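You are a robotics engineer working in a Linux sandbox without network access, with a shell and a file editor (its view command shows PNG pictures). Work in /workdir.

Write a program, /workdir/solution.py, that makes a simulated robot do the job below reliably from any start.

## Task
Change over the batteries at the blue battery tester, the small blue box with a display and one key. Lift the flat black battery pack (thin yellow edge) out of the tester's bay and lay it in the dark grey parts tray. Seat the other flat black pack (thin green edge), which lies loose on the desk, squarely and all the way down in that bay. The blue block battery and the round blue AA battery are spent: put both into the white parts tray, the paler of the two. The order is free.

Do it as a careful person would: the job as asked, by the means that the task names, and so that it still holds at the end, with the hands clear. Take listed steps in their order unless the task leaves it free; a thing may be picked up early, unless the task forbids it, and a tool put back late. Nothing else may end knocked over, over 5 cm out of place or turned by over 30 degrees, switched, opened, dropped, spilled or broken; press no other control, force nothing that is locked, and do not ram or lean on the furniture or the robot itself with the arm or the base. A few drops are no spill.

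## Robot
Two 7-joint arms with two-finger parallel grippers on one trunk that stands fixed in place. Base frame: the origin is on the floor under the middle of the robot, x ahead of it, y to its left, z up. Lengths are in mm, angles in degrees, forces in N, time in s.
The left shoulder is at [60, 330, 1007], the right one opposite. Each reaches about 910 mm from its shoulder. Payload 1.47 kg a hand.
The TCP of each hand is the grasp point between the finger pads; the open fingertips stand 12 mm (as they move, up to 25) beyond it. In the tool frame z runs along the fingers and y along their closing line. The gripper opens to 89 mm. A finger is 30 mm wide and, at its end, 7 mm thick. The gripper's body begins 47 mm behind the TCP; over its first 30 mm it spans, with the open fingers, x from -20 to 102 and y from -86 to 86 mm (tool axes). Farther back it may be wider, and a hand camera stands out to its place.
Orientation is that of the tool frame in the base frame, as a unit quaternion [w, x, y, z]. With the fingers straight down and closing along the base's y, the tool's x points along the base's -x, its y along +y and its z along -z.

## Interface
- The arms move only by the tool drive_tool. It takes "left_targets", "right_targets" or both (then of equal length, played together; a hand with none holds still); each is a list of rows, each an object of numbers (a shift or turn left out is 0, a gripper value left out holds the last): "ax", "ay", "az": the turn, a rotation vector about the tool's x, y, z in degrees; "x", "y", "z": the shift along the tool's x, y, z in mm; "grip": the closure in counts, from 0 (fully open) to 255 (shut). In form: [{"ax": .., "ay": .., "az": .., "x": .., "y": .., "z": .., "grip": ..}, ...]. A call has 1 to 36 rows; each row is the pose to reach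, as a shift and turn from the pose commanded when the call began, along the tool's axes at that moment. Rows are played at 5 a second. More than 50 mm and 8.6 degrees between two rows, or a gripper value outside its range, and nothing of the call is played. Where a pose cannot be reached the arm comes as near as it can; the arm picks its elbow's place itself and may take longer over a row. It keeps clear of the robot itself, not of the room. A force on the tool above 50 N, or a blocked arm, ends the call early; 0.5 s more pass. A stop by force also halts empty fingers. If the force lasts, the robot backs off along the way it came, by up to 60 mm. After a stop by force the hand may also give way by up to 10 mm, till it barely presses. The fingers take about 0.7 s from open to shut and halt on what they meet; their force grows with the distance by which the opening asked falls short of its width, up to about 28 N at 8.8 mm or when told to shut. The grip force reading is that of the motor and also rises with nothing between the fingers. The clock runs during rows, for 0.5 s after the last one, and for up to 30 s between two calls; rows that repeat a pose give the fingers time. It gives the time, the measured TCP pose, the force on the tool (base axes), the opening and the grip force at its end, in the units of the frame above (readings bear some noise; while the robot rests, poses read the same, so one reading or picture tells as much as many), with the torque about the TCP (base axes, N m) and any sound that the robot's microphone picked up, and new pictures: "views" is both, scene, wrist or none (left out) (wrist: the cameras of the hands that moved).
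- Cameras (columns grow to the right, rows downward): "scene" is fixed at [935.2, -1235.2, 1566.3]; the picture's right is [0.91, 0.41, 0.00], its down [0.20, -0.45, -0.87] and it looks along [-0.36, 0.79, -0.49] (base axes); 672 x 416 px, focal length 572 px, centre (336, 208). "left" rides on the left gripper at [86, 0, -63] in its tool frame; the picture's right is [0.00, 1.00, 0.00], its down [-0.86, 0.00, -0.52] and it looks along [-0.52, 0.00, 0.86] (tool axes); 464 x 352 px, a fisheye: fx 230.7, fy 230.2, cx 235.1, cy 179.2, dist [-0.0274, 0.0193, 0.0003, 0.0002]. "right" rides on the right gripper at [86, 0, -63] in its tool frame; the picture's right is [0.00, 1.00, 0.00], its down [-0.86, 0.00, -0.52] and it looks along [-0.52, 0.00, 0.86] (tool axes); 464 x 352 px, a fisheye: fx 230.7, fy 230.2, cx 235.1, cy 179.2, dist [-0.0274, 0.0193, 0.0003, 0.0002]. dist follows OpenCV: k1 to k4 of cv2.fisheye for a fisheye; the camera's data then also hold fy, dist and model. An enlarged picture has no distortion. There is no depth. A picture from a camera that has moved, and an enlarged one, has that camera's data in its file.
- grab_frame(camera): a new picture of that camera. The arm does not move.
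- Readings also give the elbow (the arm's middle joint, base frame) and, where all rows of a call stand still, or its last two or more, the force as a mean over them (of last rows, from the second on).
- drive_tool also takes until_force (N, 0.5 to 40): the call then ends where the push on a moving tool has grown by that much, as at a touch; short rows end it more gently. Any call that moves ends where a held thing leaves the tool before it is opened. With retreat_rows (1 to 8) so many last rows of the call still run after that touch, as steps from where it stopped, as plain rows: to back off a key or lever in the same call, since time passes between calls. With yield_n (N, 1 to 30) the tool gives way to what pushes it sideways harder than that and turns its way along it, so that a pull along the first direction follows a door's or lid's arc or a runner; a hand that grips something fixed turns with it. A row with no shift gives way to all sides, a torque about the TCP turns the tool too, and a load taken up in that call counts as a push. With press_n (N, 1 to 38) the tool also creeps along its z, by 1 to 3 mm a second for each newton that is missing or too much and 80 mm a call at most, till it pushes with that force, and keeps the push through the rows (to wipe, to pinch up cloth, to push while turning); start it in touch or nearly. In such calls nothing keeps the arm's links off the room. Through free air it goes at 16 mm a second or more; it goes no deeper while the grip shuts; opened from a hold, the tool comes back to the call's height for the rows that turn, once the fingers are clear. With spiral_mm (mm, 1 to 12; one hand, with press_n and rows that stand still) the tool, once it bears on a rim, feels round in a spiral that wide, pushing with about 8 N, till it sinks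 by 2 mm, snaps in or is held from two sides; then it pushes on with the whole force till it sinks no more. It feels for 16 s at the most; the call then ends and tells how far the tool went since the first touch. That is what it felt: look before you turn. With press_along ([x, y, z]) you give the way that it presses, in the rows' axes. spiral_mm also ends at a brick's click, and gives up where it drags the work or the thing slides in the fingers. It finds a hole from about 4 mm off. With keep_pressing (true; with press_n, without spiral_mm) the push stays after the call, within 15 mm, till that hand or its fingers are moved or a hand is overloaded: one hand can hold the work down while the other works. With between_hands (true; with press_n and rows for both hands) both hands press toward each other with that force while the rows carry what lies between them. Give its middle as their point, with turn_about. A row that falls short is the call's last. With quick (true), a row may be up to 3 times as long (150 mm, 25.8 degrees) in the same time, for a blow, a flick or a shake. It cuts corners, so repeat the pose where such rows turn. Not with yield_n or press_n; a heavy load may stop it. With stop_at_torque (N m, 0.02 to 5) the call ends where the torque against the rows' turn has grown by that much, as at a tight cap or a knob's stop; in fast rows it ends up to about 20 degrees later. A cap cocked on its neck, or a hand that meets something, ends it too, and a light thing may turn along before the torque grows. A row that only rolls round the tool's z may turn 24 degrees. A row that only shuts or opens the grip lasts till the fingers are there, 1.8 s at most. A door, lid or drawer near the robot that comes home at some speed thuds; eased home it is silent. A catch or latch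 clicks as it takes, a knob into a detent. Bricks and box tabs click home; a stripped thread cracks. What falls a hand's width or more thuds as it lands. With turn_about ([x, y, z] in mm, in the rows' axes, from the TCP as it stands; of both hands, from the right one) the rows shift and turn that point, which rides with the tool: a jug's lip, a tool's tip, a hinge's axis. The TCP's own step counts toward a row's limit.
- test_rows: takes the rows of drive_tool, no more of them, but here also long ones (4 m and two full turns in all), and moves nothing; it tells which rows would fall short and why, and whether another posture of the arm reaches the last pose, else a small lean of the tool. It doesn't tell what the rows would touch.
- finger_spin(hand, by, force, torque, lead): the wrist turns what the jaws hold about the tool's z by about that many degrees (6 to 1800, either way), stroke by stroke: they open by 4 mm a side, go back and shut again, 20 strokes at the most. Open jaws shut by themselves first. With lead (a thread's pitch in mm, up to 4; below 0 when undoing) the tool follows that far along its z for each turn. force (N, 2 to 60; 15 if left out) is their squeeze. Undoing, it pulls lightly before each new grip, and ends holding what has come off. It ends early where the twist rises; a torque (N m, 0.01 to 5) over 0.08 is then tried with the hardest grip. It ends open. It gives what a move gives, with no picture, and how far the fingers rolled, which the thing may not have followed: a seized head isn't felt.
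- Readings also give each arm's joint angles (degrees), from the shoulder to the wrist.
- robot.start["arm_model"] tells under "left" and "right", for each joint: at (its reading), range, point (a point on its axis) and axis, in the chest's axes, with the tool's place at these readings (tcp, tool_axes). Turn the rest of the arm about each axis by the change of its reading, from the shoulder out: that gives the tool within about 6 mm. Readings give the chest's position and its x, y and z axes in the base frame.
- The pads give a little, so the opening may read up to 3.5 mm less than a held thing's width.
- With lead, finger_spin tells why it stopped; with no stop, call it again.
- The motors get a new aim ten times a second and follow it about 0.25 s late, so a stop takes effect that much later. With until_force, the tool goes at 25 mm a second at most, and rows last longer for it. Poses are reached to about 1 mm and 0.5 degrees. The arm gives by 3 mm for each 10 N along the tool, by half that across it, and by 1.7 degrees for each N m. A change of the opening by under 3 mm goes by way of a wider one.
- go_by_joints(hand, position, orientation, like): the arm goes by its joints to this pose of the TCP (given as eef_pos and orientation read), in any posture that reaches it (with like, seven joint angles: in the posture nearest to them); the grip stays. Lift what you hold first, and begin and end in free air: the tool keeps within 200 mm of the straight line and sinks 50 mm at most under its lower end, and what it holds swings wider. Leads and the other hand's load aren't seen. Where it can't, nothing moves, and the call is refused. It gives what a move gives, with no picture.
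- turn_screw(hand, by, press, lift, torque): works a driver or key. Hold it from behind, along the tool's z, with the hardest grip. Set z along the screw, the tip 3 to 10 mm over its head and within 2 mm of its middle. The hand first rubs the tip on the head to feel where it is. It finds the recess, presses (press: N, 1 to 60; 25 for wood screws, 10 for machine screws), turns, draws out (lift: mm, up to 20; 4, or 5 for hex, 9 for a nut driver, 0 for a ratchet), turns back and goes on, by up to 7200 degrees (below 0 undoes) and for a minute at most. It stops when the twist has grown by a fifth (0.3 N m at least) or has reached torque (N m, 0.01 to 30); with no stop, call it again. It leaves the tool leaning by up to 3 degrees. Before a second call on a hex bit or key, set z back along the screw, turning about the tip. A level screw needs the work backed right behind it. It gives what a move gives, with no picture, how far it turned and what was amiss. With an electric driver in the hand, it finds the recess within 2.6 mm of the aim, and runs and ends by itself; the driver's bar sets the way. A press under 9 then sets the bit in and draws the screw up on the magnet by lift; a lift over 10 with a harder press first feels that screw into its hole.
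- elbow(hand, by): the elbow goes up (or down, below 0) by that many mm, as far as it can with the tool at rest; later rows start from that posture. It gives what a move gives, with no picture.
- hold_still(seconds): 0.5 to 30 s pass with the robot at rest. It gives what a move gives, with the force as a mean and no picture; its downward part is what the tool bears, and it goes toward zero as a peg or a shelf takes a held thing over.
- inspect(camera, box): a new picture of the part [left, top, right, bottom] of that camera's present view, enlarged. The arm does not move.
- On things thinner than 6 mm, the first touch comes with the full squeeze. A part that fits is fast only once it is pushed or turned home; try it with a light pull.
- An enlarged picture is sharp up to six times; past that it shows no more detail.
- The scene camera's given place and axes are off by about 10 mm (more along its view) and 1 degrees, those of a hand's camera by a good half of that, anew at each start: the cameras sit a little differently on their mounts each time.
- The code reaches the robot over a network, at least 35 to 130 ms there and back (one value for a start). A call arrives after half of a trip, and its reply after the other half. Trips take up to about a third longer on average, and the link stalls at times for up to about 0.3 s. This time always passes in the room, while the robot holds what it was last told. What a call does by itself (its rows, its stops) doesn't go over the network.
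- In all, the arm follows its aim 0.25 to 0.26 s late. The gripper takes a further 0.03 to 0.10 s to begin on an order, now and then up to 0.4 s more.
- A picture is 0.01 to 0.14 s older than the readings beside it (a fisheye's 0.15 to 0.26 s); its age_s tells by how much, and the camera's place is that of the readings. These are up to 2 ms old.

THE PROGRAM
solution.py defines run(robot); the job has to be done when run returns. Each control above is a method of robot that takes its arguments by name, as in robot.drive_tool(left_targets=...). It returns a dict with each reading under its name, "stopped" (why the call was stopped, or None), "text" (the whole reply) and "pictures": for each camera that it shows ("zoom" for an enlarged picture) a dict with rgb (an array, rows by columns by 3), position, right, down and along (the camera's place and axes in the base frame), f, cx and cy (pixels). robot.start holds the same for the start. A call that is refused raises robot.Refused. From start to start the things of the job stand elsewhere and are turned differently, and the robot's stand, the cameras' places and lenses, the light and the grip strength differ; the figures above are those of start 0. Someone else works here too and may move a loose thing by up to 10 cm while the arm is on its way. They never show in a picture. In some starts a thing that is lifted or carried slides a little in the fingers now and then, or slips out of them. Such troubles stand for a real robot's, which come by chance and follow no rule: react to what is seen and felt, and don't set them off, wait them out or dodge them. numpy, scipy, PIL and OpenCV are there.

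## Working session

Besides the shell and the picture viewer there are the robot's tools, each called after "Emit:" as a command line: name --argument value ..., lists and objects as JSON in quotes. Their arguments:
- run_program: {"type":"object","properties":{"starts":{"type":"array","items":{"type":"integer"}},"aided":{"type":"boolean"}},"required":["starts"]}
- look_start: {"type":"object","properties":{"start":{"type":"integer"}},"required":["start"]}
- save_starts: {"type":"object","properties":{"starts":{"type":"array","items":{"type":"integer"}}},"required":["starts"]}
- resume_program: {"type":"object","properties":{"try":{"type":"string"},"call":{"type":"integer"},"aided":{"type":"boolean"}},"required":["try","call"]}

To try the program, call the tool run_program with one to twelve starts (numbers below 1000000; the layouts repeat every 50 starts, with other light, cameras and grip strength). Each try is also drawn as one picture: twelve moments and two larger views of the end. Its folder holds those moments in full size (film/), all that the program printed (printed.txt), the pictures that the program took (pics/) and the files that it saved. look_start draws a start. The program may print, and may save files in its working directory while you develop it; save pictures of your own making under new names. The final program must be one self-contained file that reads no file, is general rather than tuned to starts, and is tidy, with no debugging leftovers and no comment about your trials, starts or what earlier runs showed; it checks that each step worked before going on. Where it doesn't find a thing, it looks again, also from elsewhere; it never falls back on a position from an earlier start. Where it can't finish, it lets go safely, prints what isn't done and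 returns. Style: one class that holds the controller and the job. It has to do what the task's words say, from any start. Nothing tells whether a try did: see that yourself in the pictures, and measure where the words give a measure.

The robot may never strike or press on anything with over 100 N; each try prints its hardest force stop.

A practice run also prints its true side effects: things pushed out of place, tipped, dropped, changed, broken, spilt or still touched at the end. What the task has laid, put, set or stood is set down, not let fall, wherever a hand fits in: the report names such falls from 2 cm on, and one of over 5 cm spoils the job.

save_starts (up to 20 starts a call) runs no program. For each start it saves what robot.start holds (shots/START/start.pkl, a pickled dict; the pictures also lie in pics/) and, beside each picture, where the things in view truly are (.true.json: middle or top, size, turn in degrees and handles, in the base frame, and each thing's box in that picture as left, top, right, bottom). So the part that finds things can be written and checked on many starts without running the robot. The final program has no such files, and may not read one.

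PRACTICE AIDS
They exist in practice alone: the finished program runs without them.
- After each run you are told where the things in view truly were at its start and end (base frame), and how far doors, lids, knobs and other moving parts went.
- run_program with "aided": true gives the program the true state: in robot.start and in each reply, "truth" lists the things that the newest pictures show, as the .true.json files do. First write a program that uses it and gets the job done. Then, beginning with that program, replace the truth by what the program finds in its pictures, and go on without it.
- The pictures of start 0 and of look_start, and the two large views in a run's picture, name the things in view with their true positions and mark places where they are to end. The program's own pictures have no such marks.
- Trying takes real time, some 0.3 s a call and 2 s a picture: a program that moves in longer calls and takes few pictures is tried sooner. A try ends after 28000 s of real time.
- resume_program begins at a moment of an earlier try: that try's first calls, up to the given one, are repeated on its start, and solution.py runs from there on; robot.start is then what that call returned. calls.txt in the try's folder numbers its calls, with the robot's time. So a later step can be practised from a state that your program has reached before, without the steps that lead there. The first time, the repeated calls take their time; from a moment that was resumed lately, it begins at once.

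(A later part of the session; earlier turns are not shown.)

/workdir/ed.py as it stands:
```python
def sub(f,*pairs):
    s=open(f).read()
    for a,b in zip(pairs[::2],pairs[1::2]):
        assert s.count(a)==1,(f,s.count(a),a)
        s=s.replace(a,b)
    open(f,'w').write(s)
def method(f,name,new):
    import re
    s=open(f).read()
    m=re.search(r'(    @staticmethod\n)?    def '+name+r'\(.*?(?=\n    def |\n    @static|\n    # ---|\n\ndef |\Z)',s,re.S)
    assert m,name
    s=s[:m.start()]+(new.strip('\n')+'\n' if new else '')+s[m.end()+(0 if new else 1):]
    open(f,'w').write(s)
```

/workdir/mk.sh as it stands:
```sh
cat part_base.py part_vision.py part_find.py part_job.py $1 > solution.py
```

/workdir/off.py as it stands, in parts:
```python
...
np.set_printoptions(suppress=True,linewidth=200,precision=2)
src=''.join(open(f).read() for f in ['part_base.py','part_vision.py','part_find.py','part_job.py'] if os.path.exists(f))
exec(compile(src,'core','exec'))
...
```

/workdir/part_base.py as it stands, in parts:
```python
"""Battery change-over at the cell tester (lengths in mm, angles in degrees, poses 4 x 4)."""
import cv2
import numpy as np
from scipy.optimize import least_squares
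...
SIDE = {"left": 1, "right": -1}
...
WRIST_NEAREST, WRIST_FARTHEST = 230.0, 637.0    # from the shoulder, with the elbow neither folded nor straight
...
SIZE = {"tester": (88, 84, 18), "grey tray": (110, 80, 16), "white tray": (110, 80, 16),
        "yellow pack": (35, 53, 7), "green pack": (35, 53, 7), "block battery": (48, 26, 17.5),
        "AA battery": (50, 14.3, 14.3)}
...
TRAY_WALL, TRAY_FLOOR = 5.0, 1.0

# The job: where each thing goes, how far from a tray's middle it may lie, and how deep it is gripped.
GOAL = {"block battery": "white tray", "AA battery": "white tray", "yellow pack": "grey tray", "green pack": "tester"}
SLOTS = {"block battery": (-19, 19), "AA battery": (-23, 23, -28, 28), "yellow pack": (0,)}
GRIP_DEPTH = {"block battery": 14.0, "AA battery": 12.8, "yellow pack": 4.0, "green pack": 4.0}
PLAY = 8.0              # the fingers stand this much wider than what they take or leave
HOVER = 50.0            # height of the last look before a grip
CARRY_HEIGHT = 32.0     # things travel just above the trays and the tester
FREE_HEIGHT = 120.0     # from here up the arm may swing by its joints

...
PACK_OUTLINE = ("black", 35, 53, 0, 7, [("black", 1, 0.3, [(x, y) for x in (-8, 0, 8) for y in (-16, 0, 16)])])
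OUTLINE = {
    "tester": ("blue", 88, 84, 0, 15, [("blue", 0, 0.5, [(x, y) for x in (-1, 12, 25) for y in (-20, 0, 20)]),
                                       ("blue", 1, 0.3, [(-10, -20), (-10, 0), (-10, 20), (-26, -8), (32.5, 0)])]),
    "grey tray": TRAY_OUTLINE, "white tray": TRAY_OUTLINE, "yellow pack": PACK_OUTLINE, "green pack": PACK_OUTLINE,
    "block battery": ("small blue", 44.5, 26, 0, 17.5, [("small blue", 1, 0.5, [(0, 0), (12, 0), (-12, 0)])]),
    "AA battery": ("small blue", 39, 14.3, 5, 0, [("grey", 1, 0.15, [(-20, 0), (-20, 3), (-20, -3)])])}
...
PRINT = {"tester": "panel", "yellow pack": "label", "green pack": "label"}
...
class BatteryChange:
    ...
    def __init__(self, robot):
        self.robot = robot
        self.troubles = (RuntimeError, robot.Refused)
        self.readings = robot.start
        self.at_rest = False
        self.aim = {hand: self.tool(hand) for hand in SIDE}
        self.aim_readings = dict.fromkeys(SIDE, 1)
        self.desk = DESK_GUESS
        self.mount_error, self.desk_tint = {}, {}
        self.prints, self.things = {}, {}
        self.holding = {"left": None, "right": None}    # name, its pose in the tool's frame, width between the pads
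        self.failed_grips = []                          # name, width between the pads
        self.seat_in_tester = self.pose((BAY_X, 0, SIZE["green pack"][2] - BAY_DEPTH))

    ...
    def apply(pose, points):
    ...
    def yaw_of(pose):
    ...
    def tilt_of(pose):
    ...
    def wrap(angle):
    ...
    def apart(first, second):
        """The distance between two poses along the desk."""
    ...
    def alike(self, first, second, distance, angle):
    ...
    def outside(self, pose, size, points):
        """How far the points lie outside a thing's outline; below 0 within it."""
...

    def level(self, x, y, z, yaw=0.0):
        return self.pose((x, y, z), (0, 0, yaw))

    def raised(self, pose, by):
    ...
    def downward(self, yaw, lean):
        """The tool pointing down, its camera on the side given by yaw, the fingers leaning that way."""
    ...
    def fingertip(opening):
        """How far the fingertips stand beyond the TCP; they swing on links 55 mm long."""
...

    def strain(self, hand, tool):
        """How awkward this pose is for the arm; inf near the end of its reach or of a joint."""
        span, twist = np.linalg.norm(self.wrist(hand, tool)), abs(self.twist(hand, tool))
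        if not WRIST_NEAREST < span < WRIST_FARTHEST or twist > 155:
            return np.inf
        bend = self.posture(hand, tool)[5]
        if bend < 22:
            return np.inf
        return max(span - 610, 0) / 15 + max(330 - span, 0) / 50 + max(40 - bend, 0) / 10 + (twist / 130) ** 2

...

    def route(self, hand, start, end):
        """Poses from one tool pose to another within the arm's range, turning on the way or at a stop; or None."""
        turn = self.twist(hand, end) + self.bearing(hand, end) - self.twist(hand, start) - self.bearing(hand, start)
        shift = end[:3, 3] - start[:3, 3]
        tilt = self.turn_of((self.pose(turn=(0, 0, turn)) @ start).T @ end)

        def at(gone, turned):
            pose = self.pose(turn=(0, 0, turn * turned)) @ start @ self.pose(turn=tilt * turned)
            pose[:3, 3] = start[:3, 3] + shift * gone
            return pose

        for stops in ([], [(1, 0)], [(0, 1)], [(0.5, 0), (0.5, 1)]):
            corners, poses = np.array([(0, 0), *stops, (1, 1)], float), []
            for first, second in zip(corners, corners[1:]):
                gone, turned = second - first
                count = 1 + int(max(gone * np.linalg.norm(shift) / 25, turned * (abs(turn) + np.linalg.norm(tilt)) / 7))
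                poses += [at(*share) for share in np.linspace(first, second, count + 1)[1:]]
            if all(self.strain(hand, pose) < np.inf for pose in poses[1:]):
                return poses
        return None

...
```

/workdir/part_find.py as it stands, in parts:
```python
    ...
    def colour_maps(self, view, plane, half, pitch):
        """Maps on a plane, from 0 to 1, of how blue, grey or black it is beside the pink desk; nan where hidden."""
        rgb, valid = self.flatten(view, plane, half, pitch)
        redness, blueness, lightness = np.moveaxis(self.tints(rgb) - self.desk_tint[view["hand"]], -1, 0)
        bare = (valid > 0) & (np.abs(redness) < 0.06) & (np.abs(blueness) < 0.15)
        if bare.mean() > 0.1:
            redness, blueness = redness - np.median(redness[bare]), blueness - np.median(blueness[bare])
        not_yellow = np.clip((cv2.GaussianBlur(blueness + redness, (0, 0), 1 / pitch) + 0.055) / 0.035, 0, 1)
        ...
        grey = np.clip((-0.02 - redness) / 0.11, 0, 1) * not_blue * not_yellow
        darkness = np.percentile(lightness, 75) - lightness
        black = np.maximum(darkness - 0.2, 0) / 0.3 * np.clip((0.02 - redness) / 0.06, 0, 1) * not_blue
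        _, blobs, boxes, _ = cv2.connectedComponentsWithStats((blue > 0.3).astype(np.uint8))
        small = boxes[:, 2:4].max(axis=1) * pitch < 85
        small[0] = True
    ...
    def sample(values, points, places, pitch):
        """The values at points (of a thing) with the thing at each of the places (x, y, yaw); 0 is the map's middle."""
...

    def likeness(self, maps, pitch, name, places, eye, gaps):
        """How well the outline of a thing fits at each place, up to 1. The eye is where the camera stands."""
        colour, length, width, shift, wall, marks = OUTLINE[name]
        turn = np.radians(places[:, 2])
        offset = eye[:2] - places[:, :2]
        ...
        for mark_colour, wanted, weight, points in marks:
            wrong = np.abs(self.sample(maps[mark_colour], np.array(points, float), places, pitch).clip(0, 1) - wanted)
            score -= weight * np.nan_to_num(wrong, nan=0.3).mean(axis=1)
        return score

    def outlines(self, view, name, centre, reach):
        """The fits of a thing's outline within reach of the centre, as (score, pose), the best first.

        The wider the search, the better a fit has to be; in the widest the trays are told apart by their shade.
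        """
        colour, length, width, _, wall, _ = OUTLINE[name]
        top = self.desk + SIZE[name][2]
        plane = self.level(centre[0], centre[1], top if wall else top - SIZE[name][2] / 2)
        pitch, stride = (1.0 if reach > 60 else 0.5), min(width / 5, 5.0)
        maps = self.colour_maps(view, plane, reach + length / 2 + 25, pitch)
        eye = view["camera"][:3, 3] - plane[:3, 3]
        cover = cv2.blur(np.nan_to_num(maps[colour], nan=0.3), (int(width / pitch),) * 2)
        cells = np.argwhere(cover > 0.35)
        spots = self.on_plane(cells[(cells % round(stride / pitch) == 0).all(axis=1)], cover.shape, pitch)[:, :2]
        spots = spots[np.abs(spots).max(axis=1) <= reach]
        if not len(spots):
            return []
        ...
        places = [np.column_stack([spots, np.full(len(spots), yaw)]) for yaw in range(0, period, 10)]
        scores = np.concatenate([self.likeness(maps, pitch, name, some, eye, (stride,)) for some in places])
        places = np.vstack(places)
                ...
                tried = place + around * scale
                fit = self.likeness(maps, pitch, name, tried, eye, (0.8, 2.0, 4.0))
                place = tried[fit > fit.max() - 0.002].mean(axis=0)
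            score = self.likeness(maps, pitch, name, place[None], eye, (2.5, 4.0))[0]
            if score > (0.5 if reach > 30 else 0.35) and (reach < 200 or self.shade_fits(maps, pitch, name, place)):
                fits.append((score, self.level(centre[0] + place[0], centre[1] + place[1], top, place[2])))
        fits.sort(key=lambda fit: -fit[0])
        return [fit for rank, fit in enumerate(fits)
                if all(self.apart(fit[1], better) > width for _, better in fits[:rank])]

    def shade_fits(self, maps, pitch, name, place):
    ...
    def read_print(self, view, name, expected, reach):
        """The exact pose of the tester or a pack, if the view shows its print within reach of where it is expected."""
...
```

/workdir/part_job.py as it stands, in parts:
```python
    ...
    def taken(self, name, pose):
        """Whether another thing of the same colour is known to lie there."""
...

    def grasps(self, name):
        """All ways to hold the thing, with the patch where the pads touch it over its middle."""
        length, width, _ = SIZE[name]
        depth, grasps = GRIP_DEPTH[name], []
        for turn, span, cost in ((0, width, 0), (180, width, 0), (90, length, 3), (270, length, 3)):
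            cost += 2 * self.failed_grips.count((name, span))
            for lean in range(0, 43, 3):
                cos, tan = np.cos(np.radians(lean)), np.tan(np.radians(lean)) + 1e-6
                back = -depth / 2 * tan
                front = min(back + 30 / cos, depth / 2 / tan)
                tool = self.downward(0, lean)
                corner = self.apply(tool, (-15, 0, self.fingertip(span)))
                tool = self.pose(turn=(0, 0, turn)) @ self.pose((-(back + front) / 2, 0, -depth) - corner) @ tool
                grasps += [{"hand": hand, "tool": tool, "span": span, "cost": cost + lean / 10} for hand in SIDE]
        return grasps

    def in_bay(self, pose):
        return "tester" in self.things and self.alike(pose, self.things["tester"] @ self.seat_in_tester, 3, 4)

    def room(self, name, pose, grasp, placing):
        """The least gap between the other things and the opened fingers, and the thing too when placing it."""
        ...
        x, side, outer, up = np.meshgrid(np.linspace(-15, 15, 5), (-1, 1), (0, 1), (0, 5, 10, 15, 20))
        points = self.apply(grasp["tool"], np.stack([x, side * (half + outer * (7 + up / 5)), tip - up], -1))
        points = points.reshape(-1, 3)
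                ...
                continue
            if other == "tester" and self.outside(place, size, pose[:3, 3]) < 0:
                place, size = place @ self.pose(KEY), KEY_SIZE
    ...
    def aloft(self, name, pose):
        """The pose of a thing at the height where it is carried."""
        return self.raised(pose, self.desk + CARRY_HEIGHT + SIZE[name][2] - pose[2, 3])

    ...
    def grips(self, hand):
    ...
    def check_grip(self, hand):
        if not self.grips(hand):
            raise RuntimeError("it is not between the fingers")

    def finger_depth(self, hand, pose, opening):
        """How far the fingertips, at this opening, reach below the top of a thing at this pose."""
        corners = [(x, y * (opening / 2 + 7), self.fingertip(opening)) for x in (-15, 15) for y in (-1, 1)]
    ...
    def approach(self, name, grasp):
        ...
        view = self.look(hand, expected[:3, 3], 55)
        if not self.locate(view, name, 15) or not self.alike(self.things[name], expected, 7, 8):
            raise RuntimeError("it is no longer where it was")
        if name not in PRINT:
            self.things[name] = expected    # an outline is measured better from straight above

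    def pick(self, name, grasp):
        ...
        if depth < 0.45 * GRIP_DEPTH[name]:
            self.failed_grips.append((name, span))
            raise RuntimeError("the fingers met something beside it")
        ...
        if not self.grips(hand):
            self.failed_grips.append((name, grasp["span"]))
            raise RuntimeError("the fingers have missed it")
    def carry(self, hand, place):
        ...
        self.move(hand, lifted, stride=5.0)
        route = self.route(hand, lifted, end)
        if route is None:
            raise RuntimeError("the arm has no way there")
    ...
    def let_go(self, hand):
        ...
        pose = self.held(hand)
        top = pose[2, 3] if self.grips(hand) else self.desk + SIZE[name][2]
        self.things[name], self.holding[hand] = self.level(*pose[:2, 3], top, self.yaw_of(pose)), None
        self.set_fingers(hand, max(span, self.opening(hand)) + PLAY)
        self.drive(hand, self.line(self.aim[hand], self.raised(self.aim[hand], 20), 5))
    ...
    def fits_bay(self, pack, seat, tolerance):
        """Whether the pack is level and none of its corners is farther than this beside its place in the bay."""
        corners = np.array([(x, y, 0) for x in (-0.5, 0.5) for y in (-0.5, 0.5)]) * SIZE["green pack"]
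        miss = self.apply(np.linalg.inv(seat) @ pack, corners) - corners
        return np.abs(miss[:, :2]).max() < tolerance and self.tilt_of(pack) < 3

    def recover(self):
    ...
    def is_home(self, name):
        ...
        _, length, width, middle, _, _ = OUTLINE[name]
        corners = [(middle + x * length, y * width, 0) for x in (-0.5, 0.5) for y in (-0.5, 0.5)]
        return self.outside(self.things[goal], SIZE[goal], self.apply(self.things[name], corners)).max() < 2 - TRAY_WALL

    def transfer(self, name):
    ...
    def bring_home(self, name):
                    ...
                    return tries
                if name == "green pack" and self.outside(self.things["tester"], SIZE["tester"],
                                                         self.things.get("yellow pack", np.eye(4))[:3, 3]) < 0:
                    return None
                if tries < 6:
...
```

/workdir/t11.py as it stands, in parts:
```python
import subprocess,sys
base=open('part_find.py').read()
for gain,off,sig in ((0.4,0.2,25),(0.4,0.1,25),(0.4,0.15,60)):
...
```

View /workdir/v/a.png

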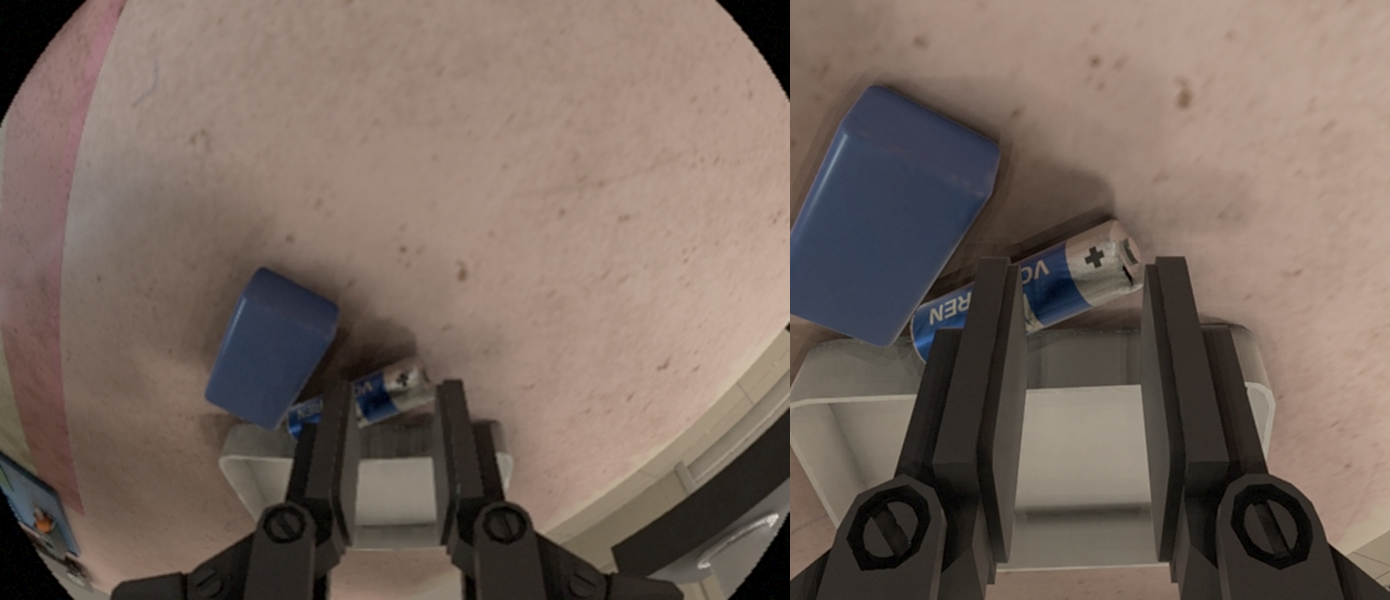

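```bash
cd /workdir && python3 - <<'E'
from ed import *
sub('part_base.py',
'''CARRY_HEIGHT = 32.0     # things travel just above the trays and the tester
''','',
'''# The job: where each thing goes, how far from a tray's middle it may lie, and how deep it is gripped.
''','''# The job: where each thing goes, how far from a tray's middle it may lie, how deep it is gripped, and how high it
# travels: just above the trays and the tester, so that it cannot fall far.
''',
'''PLAY = 8.0 ''','''CARRY_HEIGHT = {"block battery": 29.0, "AA battery": 30.0, "yellow pack": 26.0, "green pack": 26.0}
PLAY = 8.0 ''',
'''OUTLINE = {
''','''BLOCK_MARKS = [("small blue", 1, 0.5, [(0, 0), (12, 0), (-12, 0)])]
BLOCK_ON_EDGE = ("small blue", 44.5, 17.5, 0, 26, BLOCK_MARKS)
OUTLINE = {
''',
'''("small blue", 44.5, 26, 0, 17.5, [("small blue", 1, 0.5, [(0, 0), (12, 0), (-12, 0)])]),''','''("small blue", 44.5, 26, 0, 17.5, BLOCK_MARKS),''',
'''        self.failed_grips = []                          # name, width between the pads
''','''        self.failed_grips = []                          # kinds of grasp, once for each failure
        self.dropped = set()                            # things that may lie askew, on another side or by a wall
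''',
'''    def level(self, x, y, z, yaw=0.0):''','''    def corners(self, pose, size):
        """The corners of a thing, those of its top first."""
        return self.apply(pose, np.array([(x, y, z) for z in (0, -1) for x in (-0.5, 0.5) for y in (-0.5, 0.5)]) * size)

    def level(self, x, y, z, yaw=0.0):''',
'''    def strain(self, hand, tool):
        """How awkward this pose is for the arm; inf near the end of its reach or of a joint."""''',
'''    def strain(self, hand, tool, slack=0.0):
        """How awkward this pose is for the arm; inf near the end of its reach or of a joint, or by slack nearer."""''',
'''        if not WRIST_NEAREST < span < WRIST_FARTHEST or twist > 155:''','''        if not WRIST_NEAREST - slack < span < WRIST_FARTHEST + slack or twist > 155 + slack:''',
'''        if bend < 22:''','''        if bend < 22 - slack:''',
'''    def route(self, hand, start, end):''','''    def route(self, hand, start, end, slack=0.0):''',
'''self.strain(hand, pose) < np.inf for pose in poses[1:]''','''self.strain(hand, pose, slack) < np.inf for pose in poses[1:]''',
)
sub('part_find.py',
'''        darkness = np.percentile(lightness, 75) - lightness
        black = np.maximum(darkness - 0.2, 0) / 0.3 * np.clip((0.02 - redness) / 0.06, 0, 1) * not_blue
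''','''        ground = np.percentile(lightness, 75)
        if pitch >= 1:      # a wide map holds both sunlit and shaded parts
            ground = (cv2.medianBlur(np.clip(128 + 40 * lightness, 0, 255).astype(np.uint8), 101) - 128.0) / 40
        black = np.maximum(ground - lightness - 0.2, 0) / 0.4 * np.clip((0.02 - redness) / 0.06, 0, 1) * not_blue
''',
'''    def likeness(self, maps, pitch, name, places, eye, gaps):
        """How well the outline of a thing fits at each place, up to 1. The eye is where the camera stands."""
        colour, length, width, shift, wall, marks = OUTLINE[name]
''','''    def likeness(self, maps, pitch, outline, places, eye, gaps):
        """How well an outline fits at each place, up to 1. The eye is where the camera stands."""
        colour, length, width, shift, wall, marks = outline
''',
'''            wrong = np.abs(self.sample(maps[mark_colour], np.array(points, float), places, pitch).clip(0, 1) - wanted)
            score -= weight * np.nan_to_num(wrong, nan=0.3).mean(axis=1)
''','''            found = self.sample(maps[mark_colour], np.array(points, float), places, pitch).clip(0, 1)
            score -= weight * np.nan_to_num(np.abs(found - wanted), nan=0.3).mean(axis=1)
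''',
'''    def outlines(self, view, name, centre, reach):
        """The fits of a thing's outline within reach of the centre, as (score, pose), the best first.

        The wider the search, the better a fit has to be; in the widest the trays are told apart by their shade.
        """
        colour, length, width, _, wall, _ = OUTLINE[name]
        top = self.desk + SIZE[name][2]
        plane = self.level(centre[0], centre[1], top if wall else top - SIZE[name][2] / 2)
''','''    def outlines(self, view, name, centre, reach):
        """The places within reach of the centre where the thing's outline fits, as (score, pose), the best first."""
        fits = self.fit_outline(view, name, OUTLINE[name], centre, reach)
        if name == "block battery" and name in self.dropped:
            fits += self.fit_outline(view, name, BLOCK_ON_EDGE, centre, reach)
        fits.sort(key=lambda fit: -fit[0])
        return [fit for rank, fit in enumerate(fits)
                if all(self.apart(fit[1], better) > OUTLINE[name][2] for _, better in fits[:rank])]

    def fit_outline(self, view, name, outline, centre, reach):
        """The wider the search, the better a fit has to be; in the widest the trays are told apart by their shade."""
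        colour, length, width, _, wall, _ = outline
        height = SIZE[name][2]
        top = self.desk + height
        plane = self.level(centre[0], centre[1], self.desk + (max(height, wall) if wall else height / 2))
''',
'self.likeness(maps, pitch, name, some,','self.likeness(maps, pitch, outline, some,',
'self.likeness(maps, pitch, name, tried,','self.likeness(maps, pitch, outline, tried,',
'self.likeness(maps, pitch, name, place[None]','self.likeness(maps, pitch, outline, place[None]',
'''        fits.sort(key=lambda fit: -fit[0])
        return [fit for rank, fit in enumerate(fits)
                if all(self.apart(fit[1], better) > width for _, better in fits[:rank])]
''','''        return fits
''')
method('part_job.py','locate','''
    def lies_on(self, other, pose):
        return other in self.things and self.outside(self.things[other], SIZE[other], pose[:3, 3]) < 0

    def locate(self, view, name, reach, exactly=True):
        """Notes where the thing is if the view shows it within reach of its last place; tells whether it does.

        Printed things are known exactly by their print only, but for a yellow pack that may have fallen on its face.
        """
        expected, printed = self.things[name], PRINT.get(name) in self.prints
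        pose = self.read_print(view, name, expected, reach) if printed else None
        if pose is None:
            fits = self.outlines(view, name, expected[:2, 3], reach)
            pose = next((pose for _, pose in fits if not self.taken(name, pose)), None)
            if pose is None:
                return False
            face_down = name == "yellow pack" and name in self.dropped and not self.lies_on("tester", pose)
            if printed and exactly and not face_down:
                return False
            if name not in ("tester", "AA battery") and pose[:2, 0] @ expected[:2, 0] < 0:
                pose = pose @ self.pose(turn=(0, 0, 180))
        self.things[name] = self.level(*pose[:3, 3], self.yaw_of(pose)) if self.tilt_of(pose) < 4 else pose
        return True
''')
method('part_job.py','grasps','''
    def grasps(self, name):
        """All ways to hold the thing: its middle in the middle of the patch that the pads touch or, once it has been
        dropped and may lie by a wall, near an end of that patch."""
        length, width, _ = SIZE[name]
        depth, grasps = GRIP_DEPTH[name], []
        for lean, turn in itertools.product(range(0, 43, 3), (0, 90, 180, 270)):
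            cos, tan = np.cos(np.radians(lean)), np.tan(np.radians(lean)) + 1e-6
            back = -depth / 2 * tan
            front = min(back + 30 / cos, depth / 2 / tan)
            span, spare = length if turn % 180 else width, (front - back) / 2 - 4
            corner = self.apply(self.downward(0, lean), (-15, 0, self.fingertip(span)))
            for end in (0, -1, 1) if name in self.dropped and spare > 3 else (0,):
                shift = end * spare * (1 if turn < 180 else -1) - (back + front) / 2
                tool = self.pose(turn=(0, 0, turn)) @ self.pose((shift, 0, -depth) - corner) @ self.downward(0, lean)
                kind = (name, span, end)
                cost = lean / 10 + (3 if turn % 180 else 0) + 1.5 * abs(end) + 2 * self.failed_grips.count(kind)
                grasps += [{"hand": hand, "tool": tool, "span": span, "kind": kind, "cost": cost} for hand in SIDE]
        return grasps
''')
sub('part_base.py','import cv2\n','import itertools\n\nimport cv2\n')
sub('part_job.py',
'''(7 + up / 5)''','''(7 + up / 4)''',
'''            if other == "tester" and self.outside(place, size, pose[:3, 3]) < 0:''','''            if other == "tester" and self.lies_on(other, pose):''',
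'''        return self.raised(pose, self.desk + CARRY_HEIGHT + SIZE[name][2] - pose[2, 3])''',
'''        return self.raised(pose, self.desk + CARRY_HEIGHT[name] - self.corners(pose, SIZE[name])[:, 2].min())''',
'''        if not self.locate(view, name, 15) or not self.alike(self.things[name], expected, 7, 8):
            raise RuntimeError("it is no longer where it was")
        if name not in PRINT:
            self.things[name] = expected    # an outline is measured better from straight above
''','''        found, seen = self.locate(view, name, 15), self.things[name]
        if name not in PRINT:
            self.things[name] = expected    # an outline is measured better from straight above
        across = hover[:3, 1] @ (seen - expected)[:3, 3]
        turned = self.wrap(2 * (self.yaw_of(seen) - self.yaw_of(expected))) / 2
        if not found or self.apart(seen, expected) > 16 or abs(across) > 5 or abs(turned) > 10:
            raise RuntimeError("it is no longer where it was")
''',
'''            self.failed_grips.append((name, span))''','''            self.failed_grips.append(grasp["kind"])''',
'''            self.failed_grips.append((name, grasp["span"]))''','''            self.failed_grips.append(grasp["kind"])''',
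'''        route = self.route(hand, lifted, end)
''','''        route = self.route(hand, lifted, end) or self.route(hand, lifted, end, slack=6.0)
''',
'''        top = pose[2, 3] if self.grips(hand) else self.desk + SIZE[name][2]
        self.things[name], self.holding[hand] = self.level(*pose[:2, 3], top, self.yaw_of(pose)), None
''','''        if not self.grips(hand):
            self.dropped.add(name)
            pose[2, 3] = self.desk + SIZE[name][2]
        self.things[name], self.holding[hand] = self.level(*pose[:3, 3], self.yaw_of(pose)), None
''',
'''        corners = np.array([(x, y, 0) for x in (-0.5, 0.5) for y in (-0.5, 0.5)]) * SIZE["green pack"]
        miss = self.apply(np.linalg.inv(seat) @ pack, corners) - corners
        return np.abs(miss[:, :2]).max() < tolerance and self.tilt_of(pack) < 3
''','''        size = SIZE["green pack"]
        miss = self.corners(np.linalg.inv(seat) @ pack, size) - self.corners(np.eye(4), size)
        return np.abs(miss[:4, :2]).max() < tolerance and self.tilt_of(pack) < 3
''',
'''        corners = [(middle + x * length, y * width, 0) for x in (-0.5, 0.5) for y in (-0.5, 0.5)]
        return self.outside(self.things[goal], SIZE[goal], self.apply(self.things[name], corners)).max() < 2 - TRAY_WALL
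''','''        corners = self.corners(self.things[name] @ self.pose((middle, 0, 0)), (length, width, 0))
        return self.outside(self.things[goal], SIZE[goal], corners).max() < 2 - TRAY_WALL
''',
'''                if name == "green pack" and self.outside(self.things["tester"], SIZE["tester"],
                                                         self.things.get("yellow pack", np.eye(4))[:3, 3]) < 0:
''','''                if name == "green pack" and self.lies_on("tester", self.things.get("yellow pack", np.eye(4))):
''')
E
grep -n "CARRY_HEIGHT" part_*.py; python3 t10.py; python3 t6.py | awk '{printf "%s | ", $0} NR%2==0 {print ""}' | cut -c1-260 | head -30
```

```text
part_base.py:31:CARRY_HEIGHT = {"block battery": 29.0, "AA battery": 30.0, "yellow pack": 26.0, "green pack": 26.0}
part_job.py:180:        return self.raised(pose, self.desk + CARRY_HEIGHT[name] - self.corners(pose, SIZE[name])[:, 2].min())
014_start207 0.66:-9,23,77 0.66:-0,1,0 0.81:0,-0,1 0.69:-1,1,1 0.87:-1,-0,1 0.85:-1,-1,0 0.64:-1,1,0 0.67:-0,0,0 0.69:-9,23,76 0.60:-6,24,76 0.73:0,-2,0 0.71:-1,1,2 0.65:-8,22,74 0.64:0,4,-1 0.68:-0,1,0 0.83:-0,-0,1 0.68:-0,1,-0 0.70:-0,-0,0
014_start212 1.00:0,-0,-4 1.00:0,-1,0 1.00:-0,-0,-1 0.98:0,-1,-0
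t51 true 0.93 false 0.00 (0) | t88 true 0.89 false 0.00 (0) | t91 true 0.88 false 0.69 (3) | t96 true 0.96 false 0.00 (0) | 105 true 0.95 false 0.74 (2) | 115 true 0.74 false 0.61 (2) | 138 true 0.92 false 0.00 (0) | 141 true 0.79 false 0.65 (4) | 148 true 0.93 false 0.57 (1) | 153 true 0.94 false 0.00 (0) | 158 true 0.97 false 0.00 (0) | 167 true 0.00 false 0.66 (4) | 201 true 0.94 false 0.60 (4) | 207 true 0.91 false 0.00 (0) | 212 true 0.87 false 0.64 (2) | 224 true 0.86 false 0.72 (1) |  0  bl:l0/0c0.8 AA:l180/0c0.0 ye:r0/9c0.9 gr:r0/9c0.9 0.6s |  1  bl:l0/0c0.0 AA:l0/0c0.1 ye:r0/9c0.9 gr:r0/3c1.2 0.9s | 
 2  bl:l0/0c0.0 AA:l180/0c0.1 ye:r0/3c1.4 gr:r0/9c1.6 0.7s |  3  bl:l0/0c0.0 AA:l180/0c0.0 ye:r0/18c2.4->(662,-100) ye:r0/0c0.2 gr:r0/18c2.8 0.8s | 
 4  bl:l0/0c0.0 AA:l180/0c0.5 ye:r0/3c1.4 gr:r180/0c0.0->(632,0) gr:r0/6c1.9 1.3s |  5  bl:l0/0c0.0 AA:l180/9c2.7 ye:r0/27c4.5 gr:r0/27c3.6 0.4s | 
 6  bl:l0/0c0.0 AA:l180/0c0.2 ye:r0/3c1.4 gr:r0/9c2.0 0.7s |  7  bl:l0/0c0.0 AA:l180/0c0.1 ye:r0/21c2.4 gr:r0/18c3.4 0.5s | 
 8  bl:l0/0c0.0 AA:r0/3c2.0 ye:l0/33c5.5 gr:r0/24c2.8 0.5s |  9  bl:l0/0c0.0 AA:l180/12c1.6 ye:r0/27c4.1 gr:l0/0c0.1->(582,-80) gr:r0/21c2.5 0.4s | 
10  bl:l0/0c0.0 AA:l0/0c0.0 ye:r0/27c4.1 gr:r0/0c0.9->(522,-320) gr:r0/21c2.7 0.8s | 11  bl:l0/0c0.0 AA:l0/3c0.9 ye:r0/24c3.1 gr:r0/24c3.2 0.5s | 
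12  bl:l0/0c0.0 AA:l0/0c0.1 ye:r0/6c1.1 gr:r0/9c2.3 0.7s | 13  bl:l0/0c0.0 AA:l180/0c1.0 ye:r0/21c2.4 gr:r0/21c2.6 0.5s | 
14  bl:l0/0c0.0 AA:l0/0c0.2 ye:r0/9c0.9 gr:r0/3c1.3 0.6s | 15  bl:l0/0c0.0 AA:l0/36c4.2 ye:r0/27c4.5 gr:r0/27c3.3 0.3s | 
16  bl:l0/0c0.0 AA:l180/0c0.1 ye:r0/21c2.4 gr:r0/21c2.5 0.7s | 17  bl:l0/0c0.0 AA:l180/0c0.4 ye:r0/3c0.4 gr:l180/0c0.9->(452,-40) gr:r0/3c1.4 2.3s | 
18  bl:l0/0c0.0 AA:l0/0c0.1 ye:r0/12c1.5 gr:r0/12c3.0 0.6s | 19  bl:l0/0c0.0 AA:l180/0c0.1 ye:r0/24c3.1 gr:r180/0c0.1->(662,-80) gr:r0/21c4.4 0.7s | 
20  bl:l0/0c0.0 AA:r0/3c0.3 ye:r0/27c4.1 gr:r0/21c2.7 0.8s | 21  bl:l0/0c0.0 AA:l180/0c0.1 ye:r0/21c2.4 gr:r0/18c3.7 0.4s | 
22  bl:l0/0c0.0 AA:l0/9c1.0 ye:r0/27c4.5 gr:r0/27c3.4 0.3s | 23  bl:l0/0c0.0 AA:l180/6c2.4 ye:r0/21c2.4 gr:r0/18c3.3 0.5s | 
24  bl:l0/0c0.0 AA:l0/12c2.0 ye:r0/27c4.5 gr:r0/0c0.3->(612,-120) gr:r0/27c3.1 0.4s | 25  bl:l0/0c0.0 AA:r180/9c1.0 ye:r0/21c2.4 gr:r0/18c3.4 0.6s | 
26  bl:l0/0c0.0 AA:l0/0c0.0 ye:r0/21c2.4 gr:r0/21c3.2 0.8s | 27  bl:l0/0c0.0 AA:l180/0c0.1 ye:r0/18c1.9 gr:r0/15c3.2 0.6s | 
28  bl:l0/0c0.0 AA:l180/0c0.0 ye:r0/21c2.4 gr:l180/0c0.2->(522,-40) gr:r0/21c2.8 0.8s | 29  bl:l0/0c0.0 AA:r180/12c1.2 ye:r0/18c1.9 gr:r0/18c2.2 0.4s | 
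30  bl:l0/0c0.0 AA:r0/0c0.2 ye:r0/15c1.9 gr:r0/18c2.4 0.7s | 31  bl:l0/0c0.0 AA:l180/9c1.4 ye:r0/24c3.1 gr:r0/24c3.1 0.5s | 
32  bl:l0/0c0.0 AA:l180/0c0.5 ye:r0/24c3.1 gr:r0/24c3.3 0.7s | 33  bl:l0/0c0.0 AA:l0/0c0.4 ye:r0/12c1.5 gr:r0/12c2.2 0.8s | 
34  bl:l0/0c0.0 AA:l0/0c0.0 ye:r0/15c1.5 gr:r0/12c2.5 0.6s | 35  bl:l0/0c0.0 AA:r180/3c0.4 ye:r0/21c2.4 gr:r0/21c3.0 0.7s | 
36  bl:l0/0c0.0 AA:l0/0c0.1 ye:r0/18c2.4->(662,-100) ye:r0/0c0.2 gr:r0/0c1.2->(502,-240) gr:r0/21c2.8 1.2s | 37  bl:l0/0c0.0 AA:r0/3c0.4 ye:r0/21c2.4 gr:r0/21c2.9 0.8s | 
38  bl:l0/0c0.0 AA:l180/0c1.4 ye:r0/33c5.7->(712,-60) ye:r0/3c1.6 gr:l90/15c4.8->(692,60) gr:r0/33c3.9 0.8s | 39  bl:l0/0c0.0 AA:r0/0c0.3 ye:r0/9c0.9 gr:r0/3c1.8 0.6s | 
40  bl:l0/0c0.0 AA:r0/12c1.2 ye:r0/15c1.9 gr:r0/18c2.4 0.6s | 41  bl:l0/0c0.0 AA:r0/0c0.1 ye:r0/3c0.4 gr:r180/0c1.5->(452,-260) gr:r0/6c2.3 1.1s | 
42  bl:l0/0c0.0 AA:r0/9c1.1 ye:r0/18c1.9 gr:r180/0c0.0->(622,-180) gr:r0/18c2.4 0.8s | 43  bl:l0/0c0.0 AA:l180/0c0.3 ye:r0/27c4.1 gr:r180/0c0.6->(542,-300) gr:r0/21c2.7 0.6s | 
44  bl:l0/0c0.0 AA:l0/3c0.9 ye:r0/27c4.1 gr:r0/21c3.2 0.5s | 45  bl:l0/0c0.0 AA:l180/12c2.0 ye:r0/21c2.4 gr:l0/12c1.3->(542,-200) gr:r0/21c2.6 0.5s | 
46  bl:l0/0c0.0 AA:l180/9c2.9 ye:r0/33c5.7 gr:r0/0c0.0->(652,-240) gr:r0/33c3.8 0.5s | 47  bl:l0/0c0.0 AA:l0/0c0.2 ye:r0/18c1.9 gr:r0/15c1.7 0.7s | 
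48  bl:l0/0c0.0 AA:r180/12c2.3 ye:r0/24c3.7->(732,-220) ye:r0/0c0.3 gr:r0/0c0.6->(552,-340) gr:r0/24c3.0 0.8s | 49  bl:l0/0c0.0 AA:r180/6c0.7 ye:r0/21c2.4 gr:r180/0c0.0->(682,-200) gr:r0/21c2.8 0.8s | 
```

```bash
cd /workdir && grep -E "green pack" runs/013_start167/log.txt | head -8 | cut -c1-170; sh mk.sh "dev_log.py dev_drop.py"; python3 -c "import ast;ast.parse(open('solution.py').read())"; awk 'length>120' part_*.py
```

```text
167  236.2 bring_home green pack
171  240.3   find green pack
175  247.5     locate #53 l green pack 15 NO 
175  247.5     locate #53 l green pack 120 NO 
178  252.6     locate #54 l green pack 15 NO 
178  252.6     locate #54 l green pack 120 [ 524.7 -162.7  757. ] yaw 81.2 tilt 0.0 true [433.0, 17.0, 753.0] yaw 117.0 tilt 0 z [750.0, 757.0] 
181  255.9     locate #55 l green pack 20 NO 
184  261.1     locate #56 l green pack 15 NO 
```

Emit:
run_program --starts '[201,207,212,224]' --aided true

```text
start 201: the program ran to its end; ended at 454 s after 347 calls; force stops 0; side effects: none; picture: runs/016_start201/film.png
truly, at the start (base frame, mm): yellow-edged battery pack middle [732.0, -100.0, 767.0], turned -90.0 degrees; grey parts tray top [547.0, -208.0, 751.0], turned 10.0 degrees; green-edged battery pack middle [512.0, -106.0, 753.0], turned -54.0 degrees; battery tester bay top [732.0, -100.0, 764.0], turned -90.0 degrees; block battery middle [616.0, 200.0, 759.0], turned -90.0 degrees; white parts tray top [473.0, 123.0, 751.0], turned -107.0 degrees; aa battery middle [636.0, 84.0, 757.0], turned 17.0 degrees; parts tray middle [547.0, -208.0, 758.0], turned 10.0 degrees; parts tray middle [473.0, 123.0, 758.0], turned -107.0 degrees; test key middle [695.0, -124.0, 768.0], slid to -0.0 (shut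 0.0, open 2.0); battery tester middle [720.0, -100.0, 759.0], turned -90.0 degrees; red circuit board middle [715.0, -320.0, 753.0], turned -90.0 degrees; thumb stick middle [726.0, 226.0, 781.0], turned to 0.0 degrees (shut 0.0, open 20.0)
truly, at the end (base frame, mm): yellow-edged battery pack middle [547.0, -209.0, 755.0], turned -159.0 degrees; grey parts tray top [548.0, -208.0, 751.0], turned 10.0 degrees; green-edged battery pack middle [733.0, -99.0, 767.0], turned -90.0 degrees; battery tester bay top [733.0, -99.0, 764.0], turned -90.0 degrees; block battery middle [488.0, 140.0, 760.0], turned -106.0 degrees; white parts tray top [473.0, 123.0, 751.0], turned -108.0 degrees; aa battery middle [470.0, 107.0, 759.0], turned -19.0 degrees; antistatic brush middle [698.0, -424.0, 758.0], turned -82.0 degrees; parts tray middle [548.0, -208.0, 758.0], turned 10.0 degrees
truly, parts that move: test key slides from 0 (shut) to 2 (open) mm: -0 at the start, -0 to -0 on the way, -0 at the end; thumb stick turns from 0 (shut) to 20 (open) degrees: 0 at the start, 0 to 0 on the way, 0 at the end; tweezer leg turns from 0 (shut) to 4 (open) degrees: -0 at the start, -0 to -0 on the way, -0 at the end; swivel cap turns from 0 (shut) to 360 (open) degrees: -0 at the start, -0 to -0 on the way, -0 at the end; thumb stick turns from 0 (shut) to 20 (open) degrees: 0 at the start, 0 to 0 on the way, 0 at the end; ribbon cable turns from 0 (shut) to 50 (open) degrees: 0.1 at the start, 0.1 to 0.1 on the way, 0.1 at the end; ribbon loop turns from 0 (shut) to 50 (open) degrees: -0 at the start, -0 to -0 on the way, -0 at the end; flex contact pad turns from 0 (shut) to 50 (open) degrees: 2.1 at the start, 2.1 to 2.1 on the way, 2.1 at the end
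block battery: staged drop
AA battery: staged drop
yellow pack: staged drop
green pack: it is no longer where it was
green pack: staged drop
Done: all four batteries are seen in their places.

start 207: the program ran to its end; ended at 368 s after 287 calls; force stops 0; side effects: none; picture: runs/016_start207/film.png
truly, at the start (base frame, mm): yellow-edged battery pack middle [782.0, -100.0, 767.0], turned -90.0 degrees; grey parts tray top [542.0, -336.0, 751.0], turned 140.0 degrees; green-edged battery pack middle [588.0, 27.0, 753.0], turned -85.0 degrees; battery tester bay top [782.0, -100.0, 764.0], turned -90.0 degrees; block battery middle [666.0, 200.0, 759.0], turned -90.0 degrees; white parts tray top [587.0, 316.0, 751.0], turned -151.0 degrees; aa battery middle [695.0, 75.0, 757.0], turned 143.0 degrees; parts tray middle [542.0, -336.0, 758.0], turned 140.0 degrees; parts tray middle [587.0, 316.0, 758.0], turned -151.0 degrees; test key middle [745.0, -124.0, 768.0], slid to -0.0 (shut 0.0, open 2.0); red circuit board middle [765.0, -320.0, 753.0], turned -90.0 degrees; battery tester middle [770.0, -100.0, 759.0], turned -90.0 degrees; antistatic brush middle [748.0, -424.0, 758.0], turned -82.0 degrees
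truly, at the end (base frame, mm): yellow-edged battery pack middle [562.0, -329.0, 755.0], turned 140.0 degrees; grey parts tray top [542.0, -336.0, 751.0], turned 140.0 degrees; green-edged battery pack middle [782.0, -99.0, 767.0], turned -89.0 degrees; battery tester bay top [783.0, -99.0, 764.0], turned -90.0 degrees; block battery middle [574.0, 301.0, 760.0], turned -150.0 degrees; white parts tray top [586.0, 316.0, 751.0], turned -151.0 degrees; aa battery middle [588.0, 325.0, 759.0], turned 115.0 degrees; parts tray middle [542.0, -336.0, 758.0], turned 140.0 degrees; parts tray middle [586.0, 316.0, 758.0], turned -151.0 degrees
truly, parts that move: test key slides from 0 (shut) to 2 (open) mm: -0 at the start, -0 to -0 on the way, -0 at the end; tweezer leg turns from 0 (shut) to 4 (open) degrees: -0 at the start, -0 to -0 on the way, -0 at the end; swivel cap turns from 0 (shut) to 360 (open) degrees: -0 at the start, -0 to -0 on the way, -0 at the end; flex contact pad turns from 0 (shut) to 50 (open) degrees: 2.1 at the start, 2.1 to 2.1 on the way, 2.1 at the end; thumb stick turns from 0 (shut) to 20 (open) degrees: 0 at the start, 0 to 0 on the way, 0 at the end; ribbon loop turns from 0 (shut) to 50 (open) degrees: -0 at the start, -0 to -0 on the way, -0 at the end; thumb stick turns from 0 (shut) to 20 (open) degrees: 0 at the start, 0 to 0 on the way, 0 at the end; thumb stick turns from 0 (shut) to 20 (open) degrees: 0 at the start, 0 to 0 on the way, 0 at the end
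block battery: staged drop
AA battery: staged drop
yellow pack: staged drop
green pack: staged drop
Done: all four batteries are seen in their places.

start 212: the program ran to its end; ended at 696 s after 537 calls; force stops 0; side effects: none; picture: runs/016_start212/film.png
truly, at the start (base frame, mm): yellow-edged battery pack middle [732.0, -100.0, 767.0], turned -90.0 degrees; grey parts tray top [489.0, -399.0, 751.0], turned 57.0 degrees; green-edged battery pack middle [448.0, 16.0, 753.0], turned 105.0 degrees; battery tester bay top [732.0, -100.0, 764.0], turned -90.0 degrees; block battery middle [616.0, 200.0, 759.0], turned -90.0 degrees; white parts tray top [619.0, 329.0, 751.0], turned 70.0 degrees; aa battery middle [633.0, -23.0, 757.0], turned 3.0 degrees; parts tray middle [489.0, -399.0, 758.0], turned 57.0 degrees; test key middle [695.0, -124.0, 768.0], slid to -0.0 (shut 0.0, open 2.0); red circuit board middle [715.0, -320.0, 753.0], turned -90.0 degrees; battery tester middle [720.0, -100.0, 759.0], turned -90.0 degrees; antistatic brush middle [698.0, -424.0, 758.0], turned -82.0 degrees; parts tray middle [619.0, 329.0, 758.0], turned 70.0 degrees; thumb stick middle [726.0, 226.0, 781.0], turned to 0.0 degrees (shut 0.0, open 20.0); pair of tweezers middle [732.0, 51.0, 755.0], turned -134.0 degrees; tweezer leg middle [728.0, 38.0, 755.0], turned to -0.0 degrees (shut 0.0, open 4.0)
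truly, at the end (base frame, mm): yellow-edged battery pack middle [489.0, -403.0, 755.0], turned -115.0 degrees; grey parts tray top [489.0, -399.0, 751.0], turned 57.0 degrees; green-edged battery pack middle [732.0, -101.0, 767.0], turned -90.0 degrees; battery tester bay top [732.0, -101.0, 764.0], turned -90.0 degrees; block battery middle [623.0, 369.0, 765.0], turned -78.0 degrees; white parts tray top [619.0, 329.0, 751.0], turned 70.0 degrees; aa battery middle [612.0, 307.0, 759.0], turned -20.0 degrees; parts tray middle [489.0, -399.0, 758.0], turned 57.0 degrees; parts tray middle [619.0, 329.0, 758.0], turned 70.0 degrees; antistatic brush middle [698.0, -424.0, 758.0], turned -82.0 degrees
truly, parts that move: test key slides from 0 (shut) to 2 (open) mm: -0 at the start, -0 to -0 on the way, -0 at the end; thumb stick turns from 0 (shut) to 20 (open) degrees: 0 at the start, 0 to 0 on the way, 0 at the end; tweezer leg turns from 0 (shut) to 4 (open) degrees: -0 at the start, -0 to -0 on the way, -0 at the end; swivel cap turns from 0 (shut) to 360 (open) degrees: -0 at the start, -0 to -0 on the way, -0 at the end; flex contact pad turns from 0 (shut) to 50 (open) degrees: 2.1 at the start, 2.1 to 2.1 on the way, 2.1 at the end; heat key slides from 0 (shut) to 2 (open) mm: -0 at the start, -0 to -0 on the way, -0 at the end; thumb stick turns from 0 (shut) to 20 (open) degrees: 0 at the start, 0 to 0 on the way, 0 at the end; ribbon cable turns from 0 (shut) to 50 (open) degrees: 0.1 at the start, 0.1 to 0.1 on the way, 0.1 at the end
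block battery: it is no longer where it was
block battery: staged drop
AA battery: stopped in row 9 (left hand): the held thing left the tool; the commanded pose is now the measured one
AA battery: staged drop
AA battery: something is in the way below it
AA battery: something is in the way below it
AA battery: something is in the way below it
AA battery: something is in the way below it
yellow pack: stopped in row 5 (right hand): the held thing left the tool; the commanded pose is now the measured one
yellow pack: stopped in row 15 (right hand): the held thing left the tool; the commanded pose is now the measured one
green pack: staged drop
Done: all four batteries are seen in their places.

start 224: the program ran to its end; ended at 672 s after 586 calls; force stops 0; side effects: none; picture: runs/016_start224/film.png
truly, at the start (base frame, mm): yellow-edged battery pack middle [832.0, -100.0, 767.0], turned -90.0 degrees; grey parts tray top [692.0, -385.0, 751.0], turned -137.0 degrees; green-edged battery pack middle [613.0, -112.0, 753.0], turned 4.0 degrees; battery tester bay top [832.0, -100.0, 764.0], turned -90.0 degrees; block battery middle [716.0, 200.0, 759.0], turned -90.0 degrees; white parts tray top [711.0, 350.0, 751.0], turned -10.0 degrees; aa battery middle [720.0, -12.0, 757.0], turned -54.0 degrees; parts tray middle [711.0, 350.0, 758.0], turned -10.0 degrees; parts tray middle [692.0, -385.0, 758.0], turned -137.0 degrees
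truly, at the end (base frame, mm): yellow-edged battery pack middle [692.0, -386.0, 755.0], turned -149.0 degrees; grey parts tray top [691.0, -386.0, 751.0], turned -137.0 degrees; green-edged battery pack middle [832.0, -102.0, 767.0], turned -91.0 degrees; battery tester bay top [832.0, -101.0, 764.0], turned -90.0 degrees; block battery middle [730.0, 345.0, 760.0], turned -10.0 degrees; white parts tray top [711.0, 351.0, 751.0], turned -9.0 degrees; aa battery middle [687.0, 301.0, 767.0], turned 77.0 degrees; parts tray middle [691.0, -386.0, 758.0], turned -137.0 degrees
truly, parts that move: test key slides from 0 (shut) to 2 (open) mm: -0 at the start, -0 to -0 on the way, -0 at the end; tweezer leg turns from 0 (shut) to 4 (open) degrees: -0 at the start, -0 to -0 on the way, -0 at the end; swivel cap turns from 0 (shut) to 360 (open) degrees: -0 at the start, -0 to -0 on the way, -0 at the end; thumb stick turns from 0 (shut) to 20 (open) degrees: 0 at the start, 0 to 0 on the way, 0 at the end; top pedestal drawer slides from 0 (shut) to 455 (open) mm: 0 at the start, 0 to 0 on the way, 0 at the end; thumb stick turns from 0 (shut) to 20 (open) degrees: 0 at the start, 0 to 0 on the way, 0 at the end; flex contact pad turns from 0 (shut) to 50 (open) degrees: 2.1 at the start, 2.1 to 2.1 on the way, 2.1 at the end; thumb stick turns from 0 (shut) to 20 (open) degrees: 0 at the start, 0 to 0 on the way, 0 at the end
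block battery: staged drop
AA battery: staged drop
AA battery: it is no longer where it was
AA battery: it is no longer where it was
AA battery: it is no longer where it was
AA battery: it is no longer where it was
AA battery: it is no longer where it was
yellow pack: stopped in row 11 (right hand): the held thing left the tool; the commanded pose is now the measured one
yellow pack: staged drop
green pack: staged drop
AA battery: it is no longer where it was
AA battery: it is no longer where it was
AA battery: it is no longer where it was
AA battery: it is no longer where it was
AA battery: it is no longer where it was
AA battery: it is no longer where it was
AA battery: it is no longer where it was
AA battery: it is no longer where it was
AA battery: it is no longer where it was
AA battery: it is no longer where it was
AA battery: it is no longer where it was
AA battery: it is no longer where it was
Not done: the AA battery is not seen in the white tray.
```

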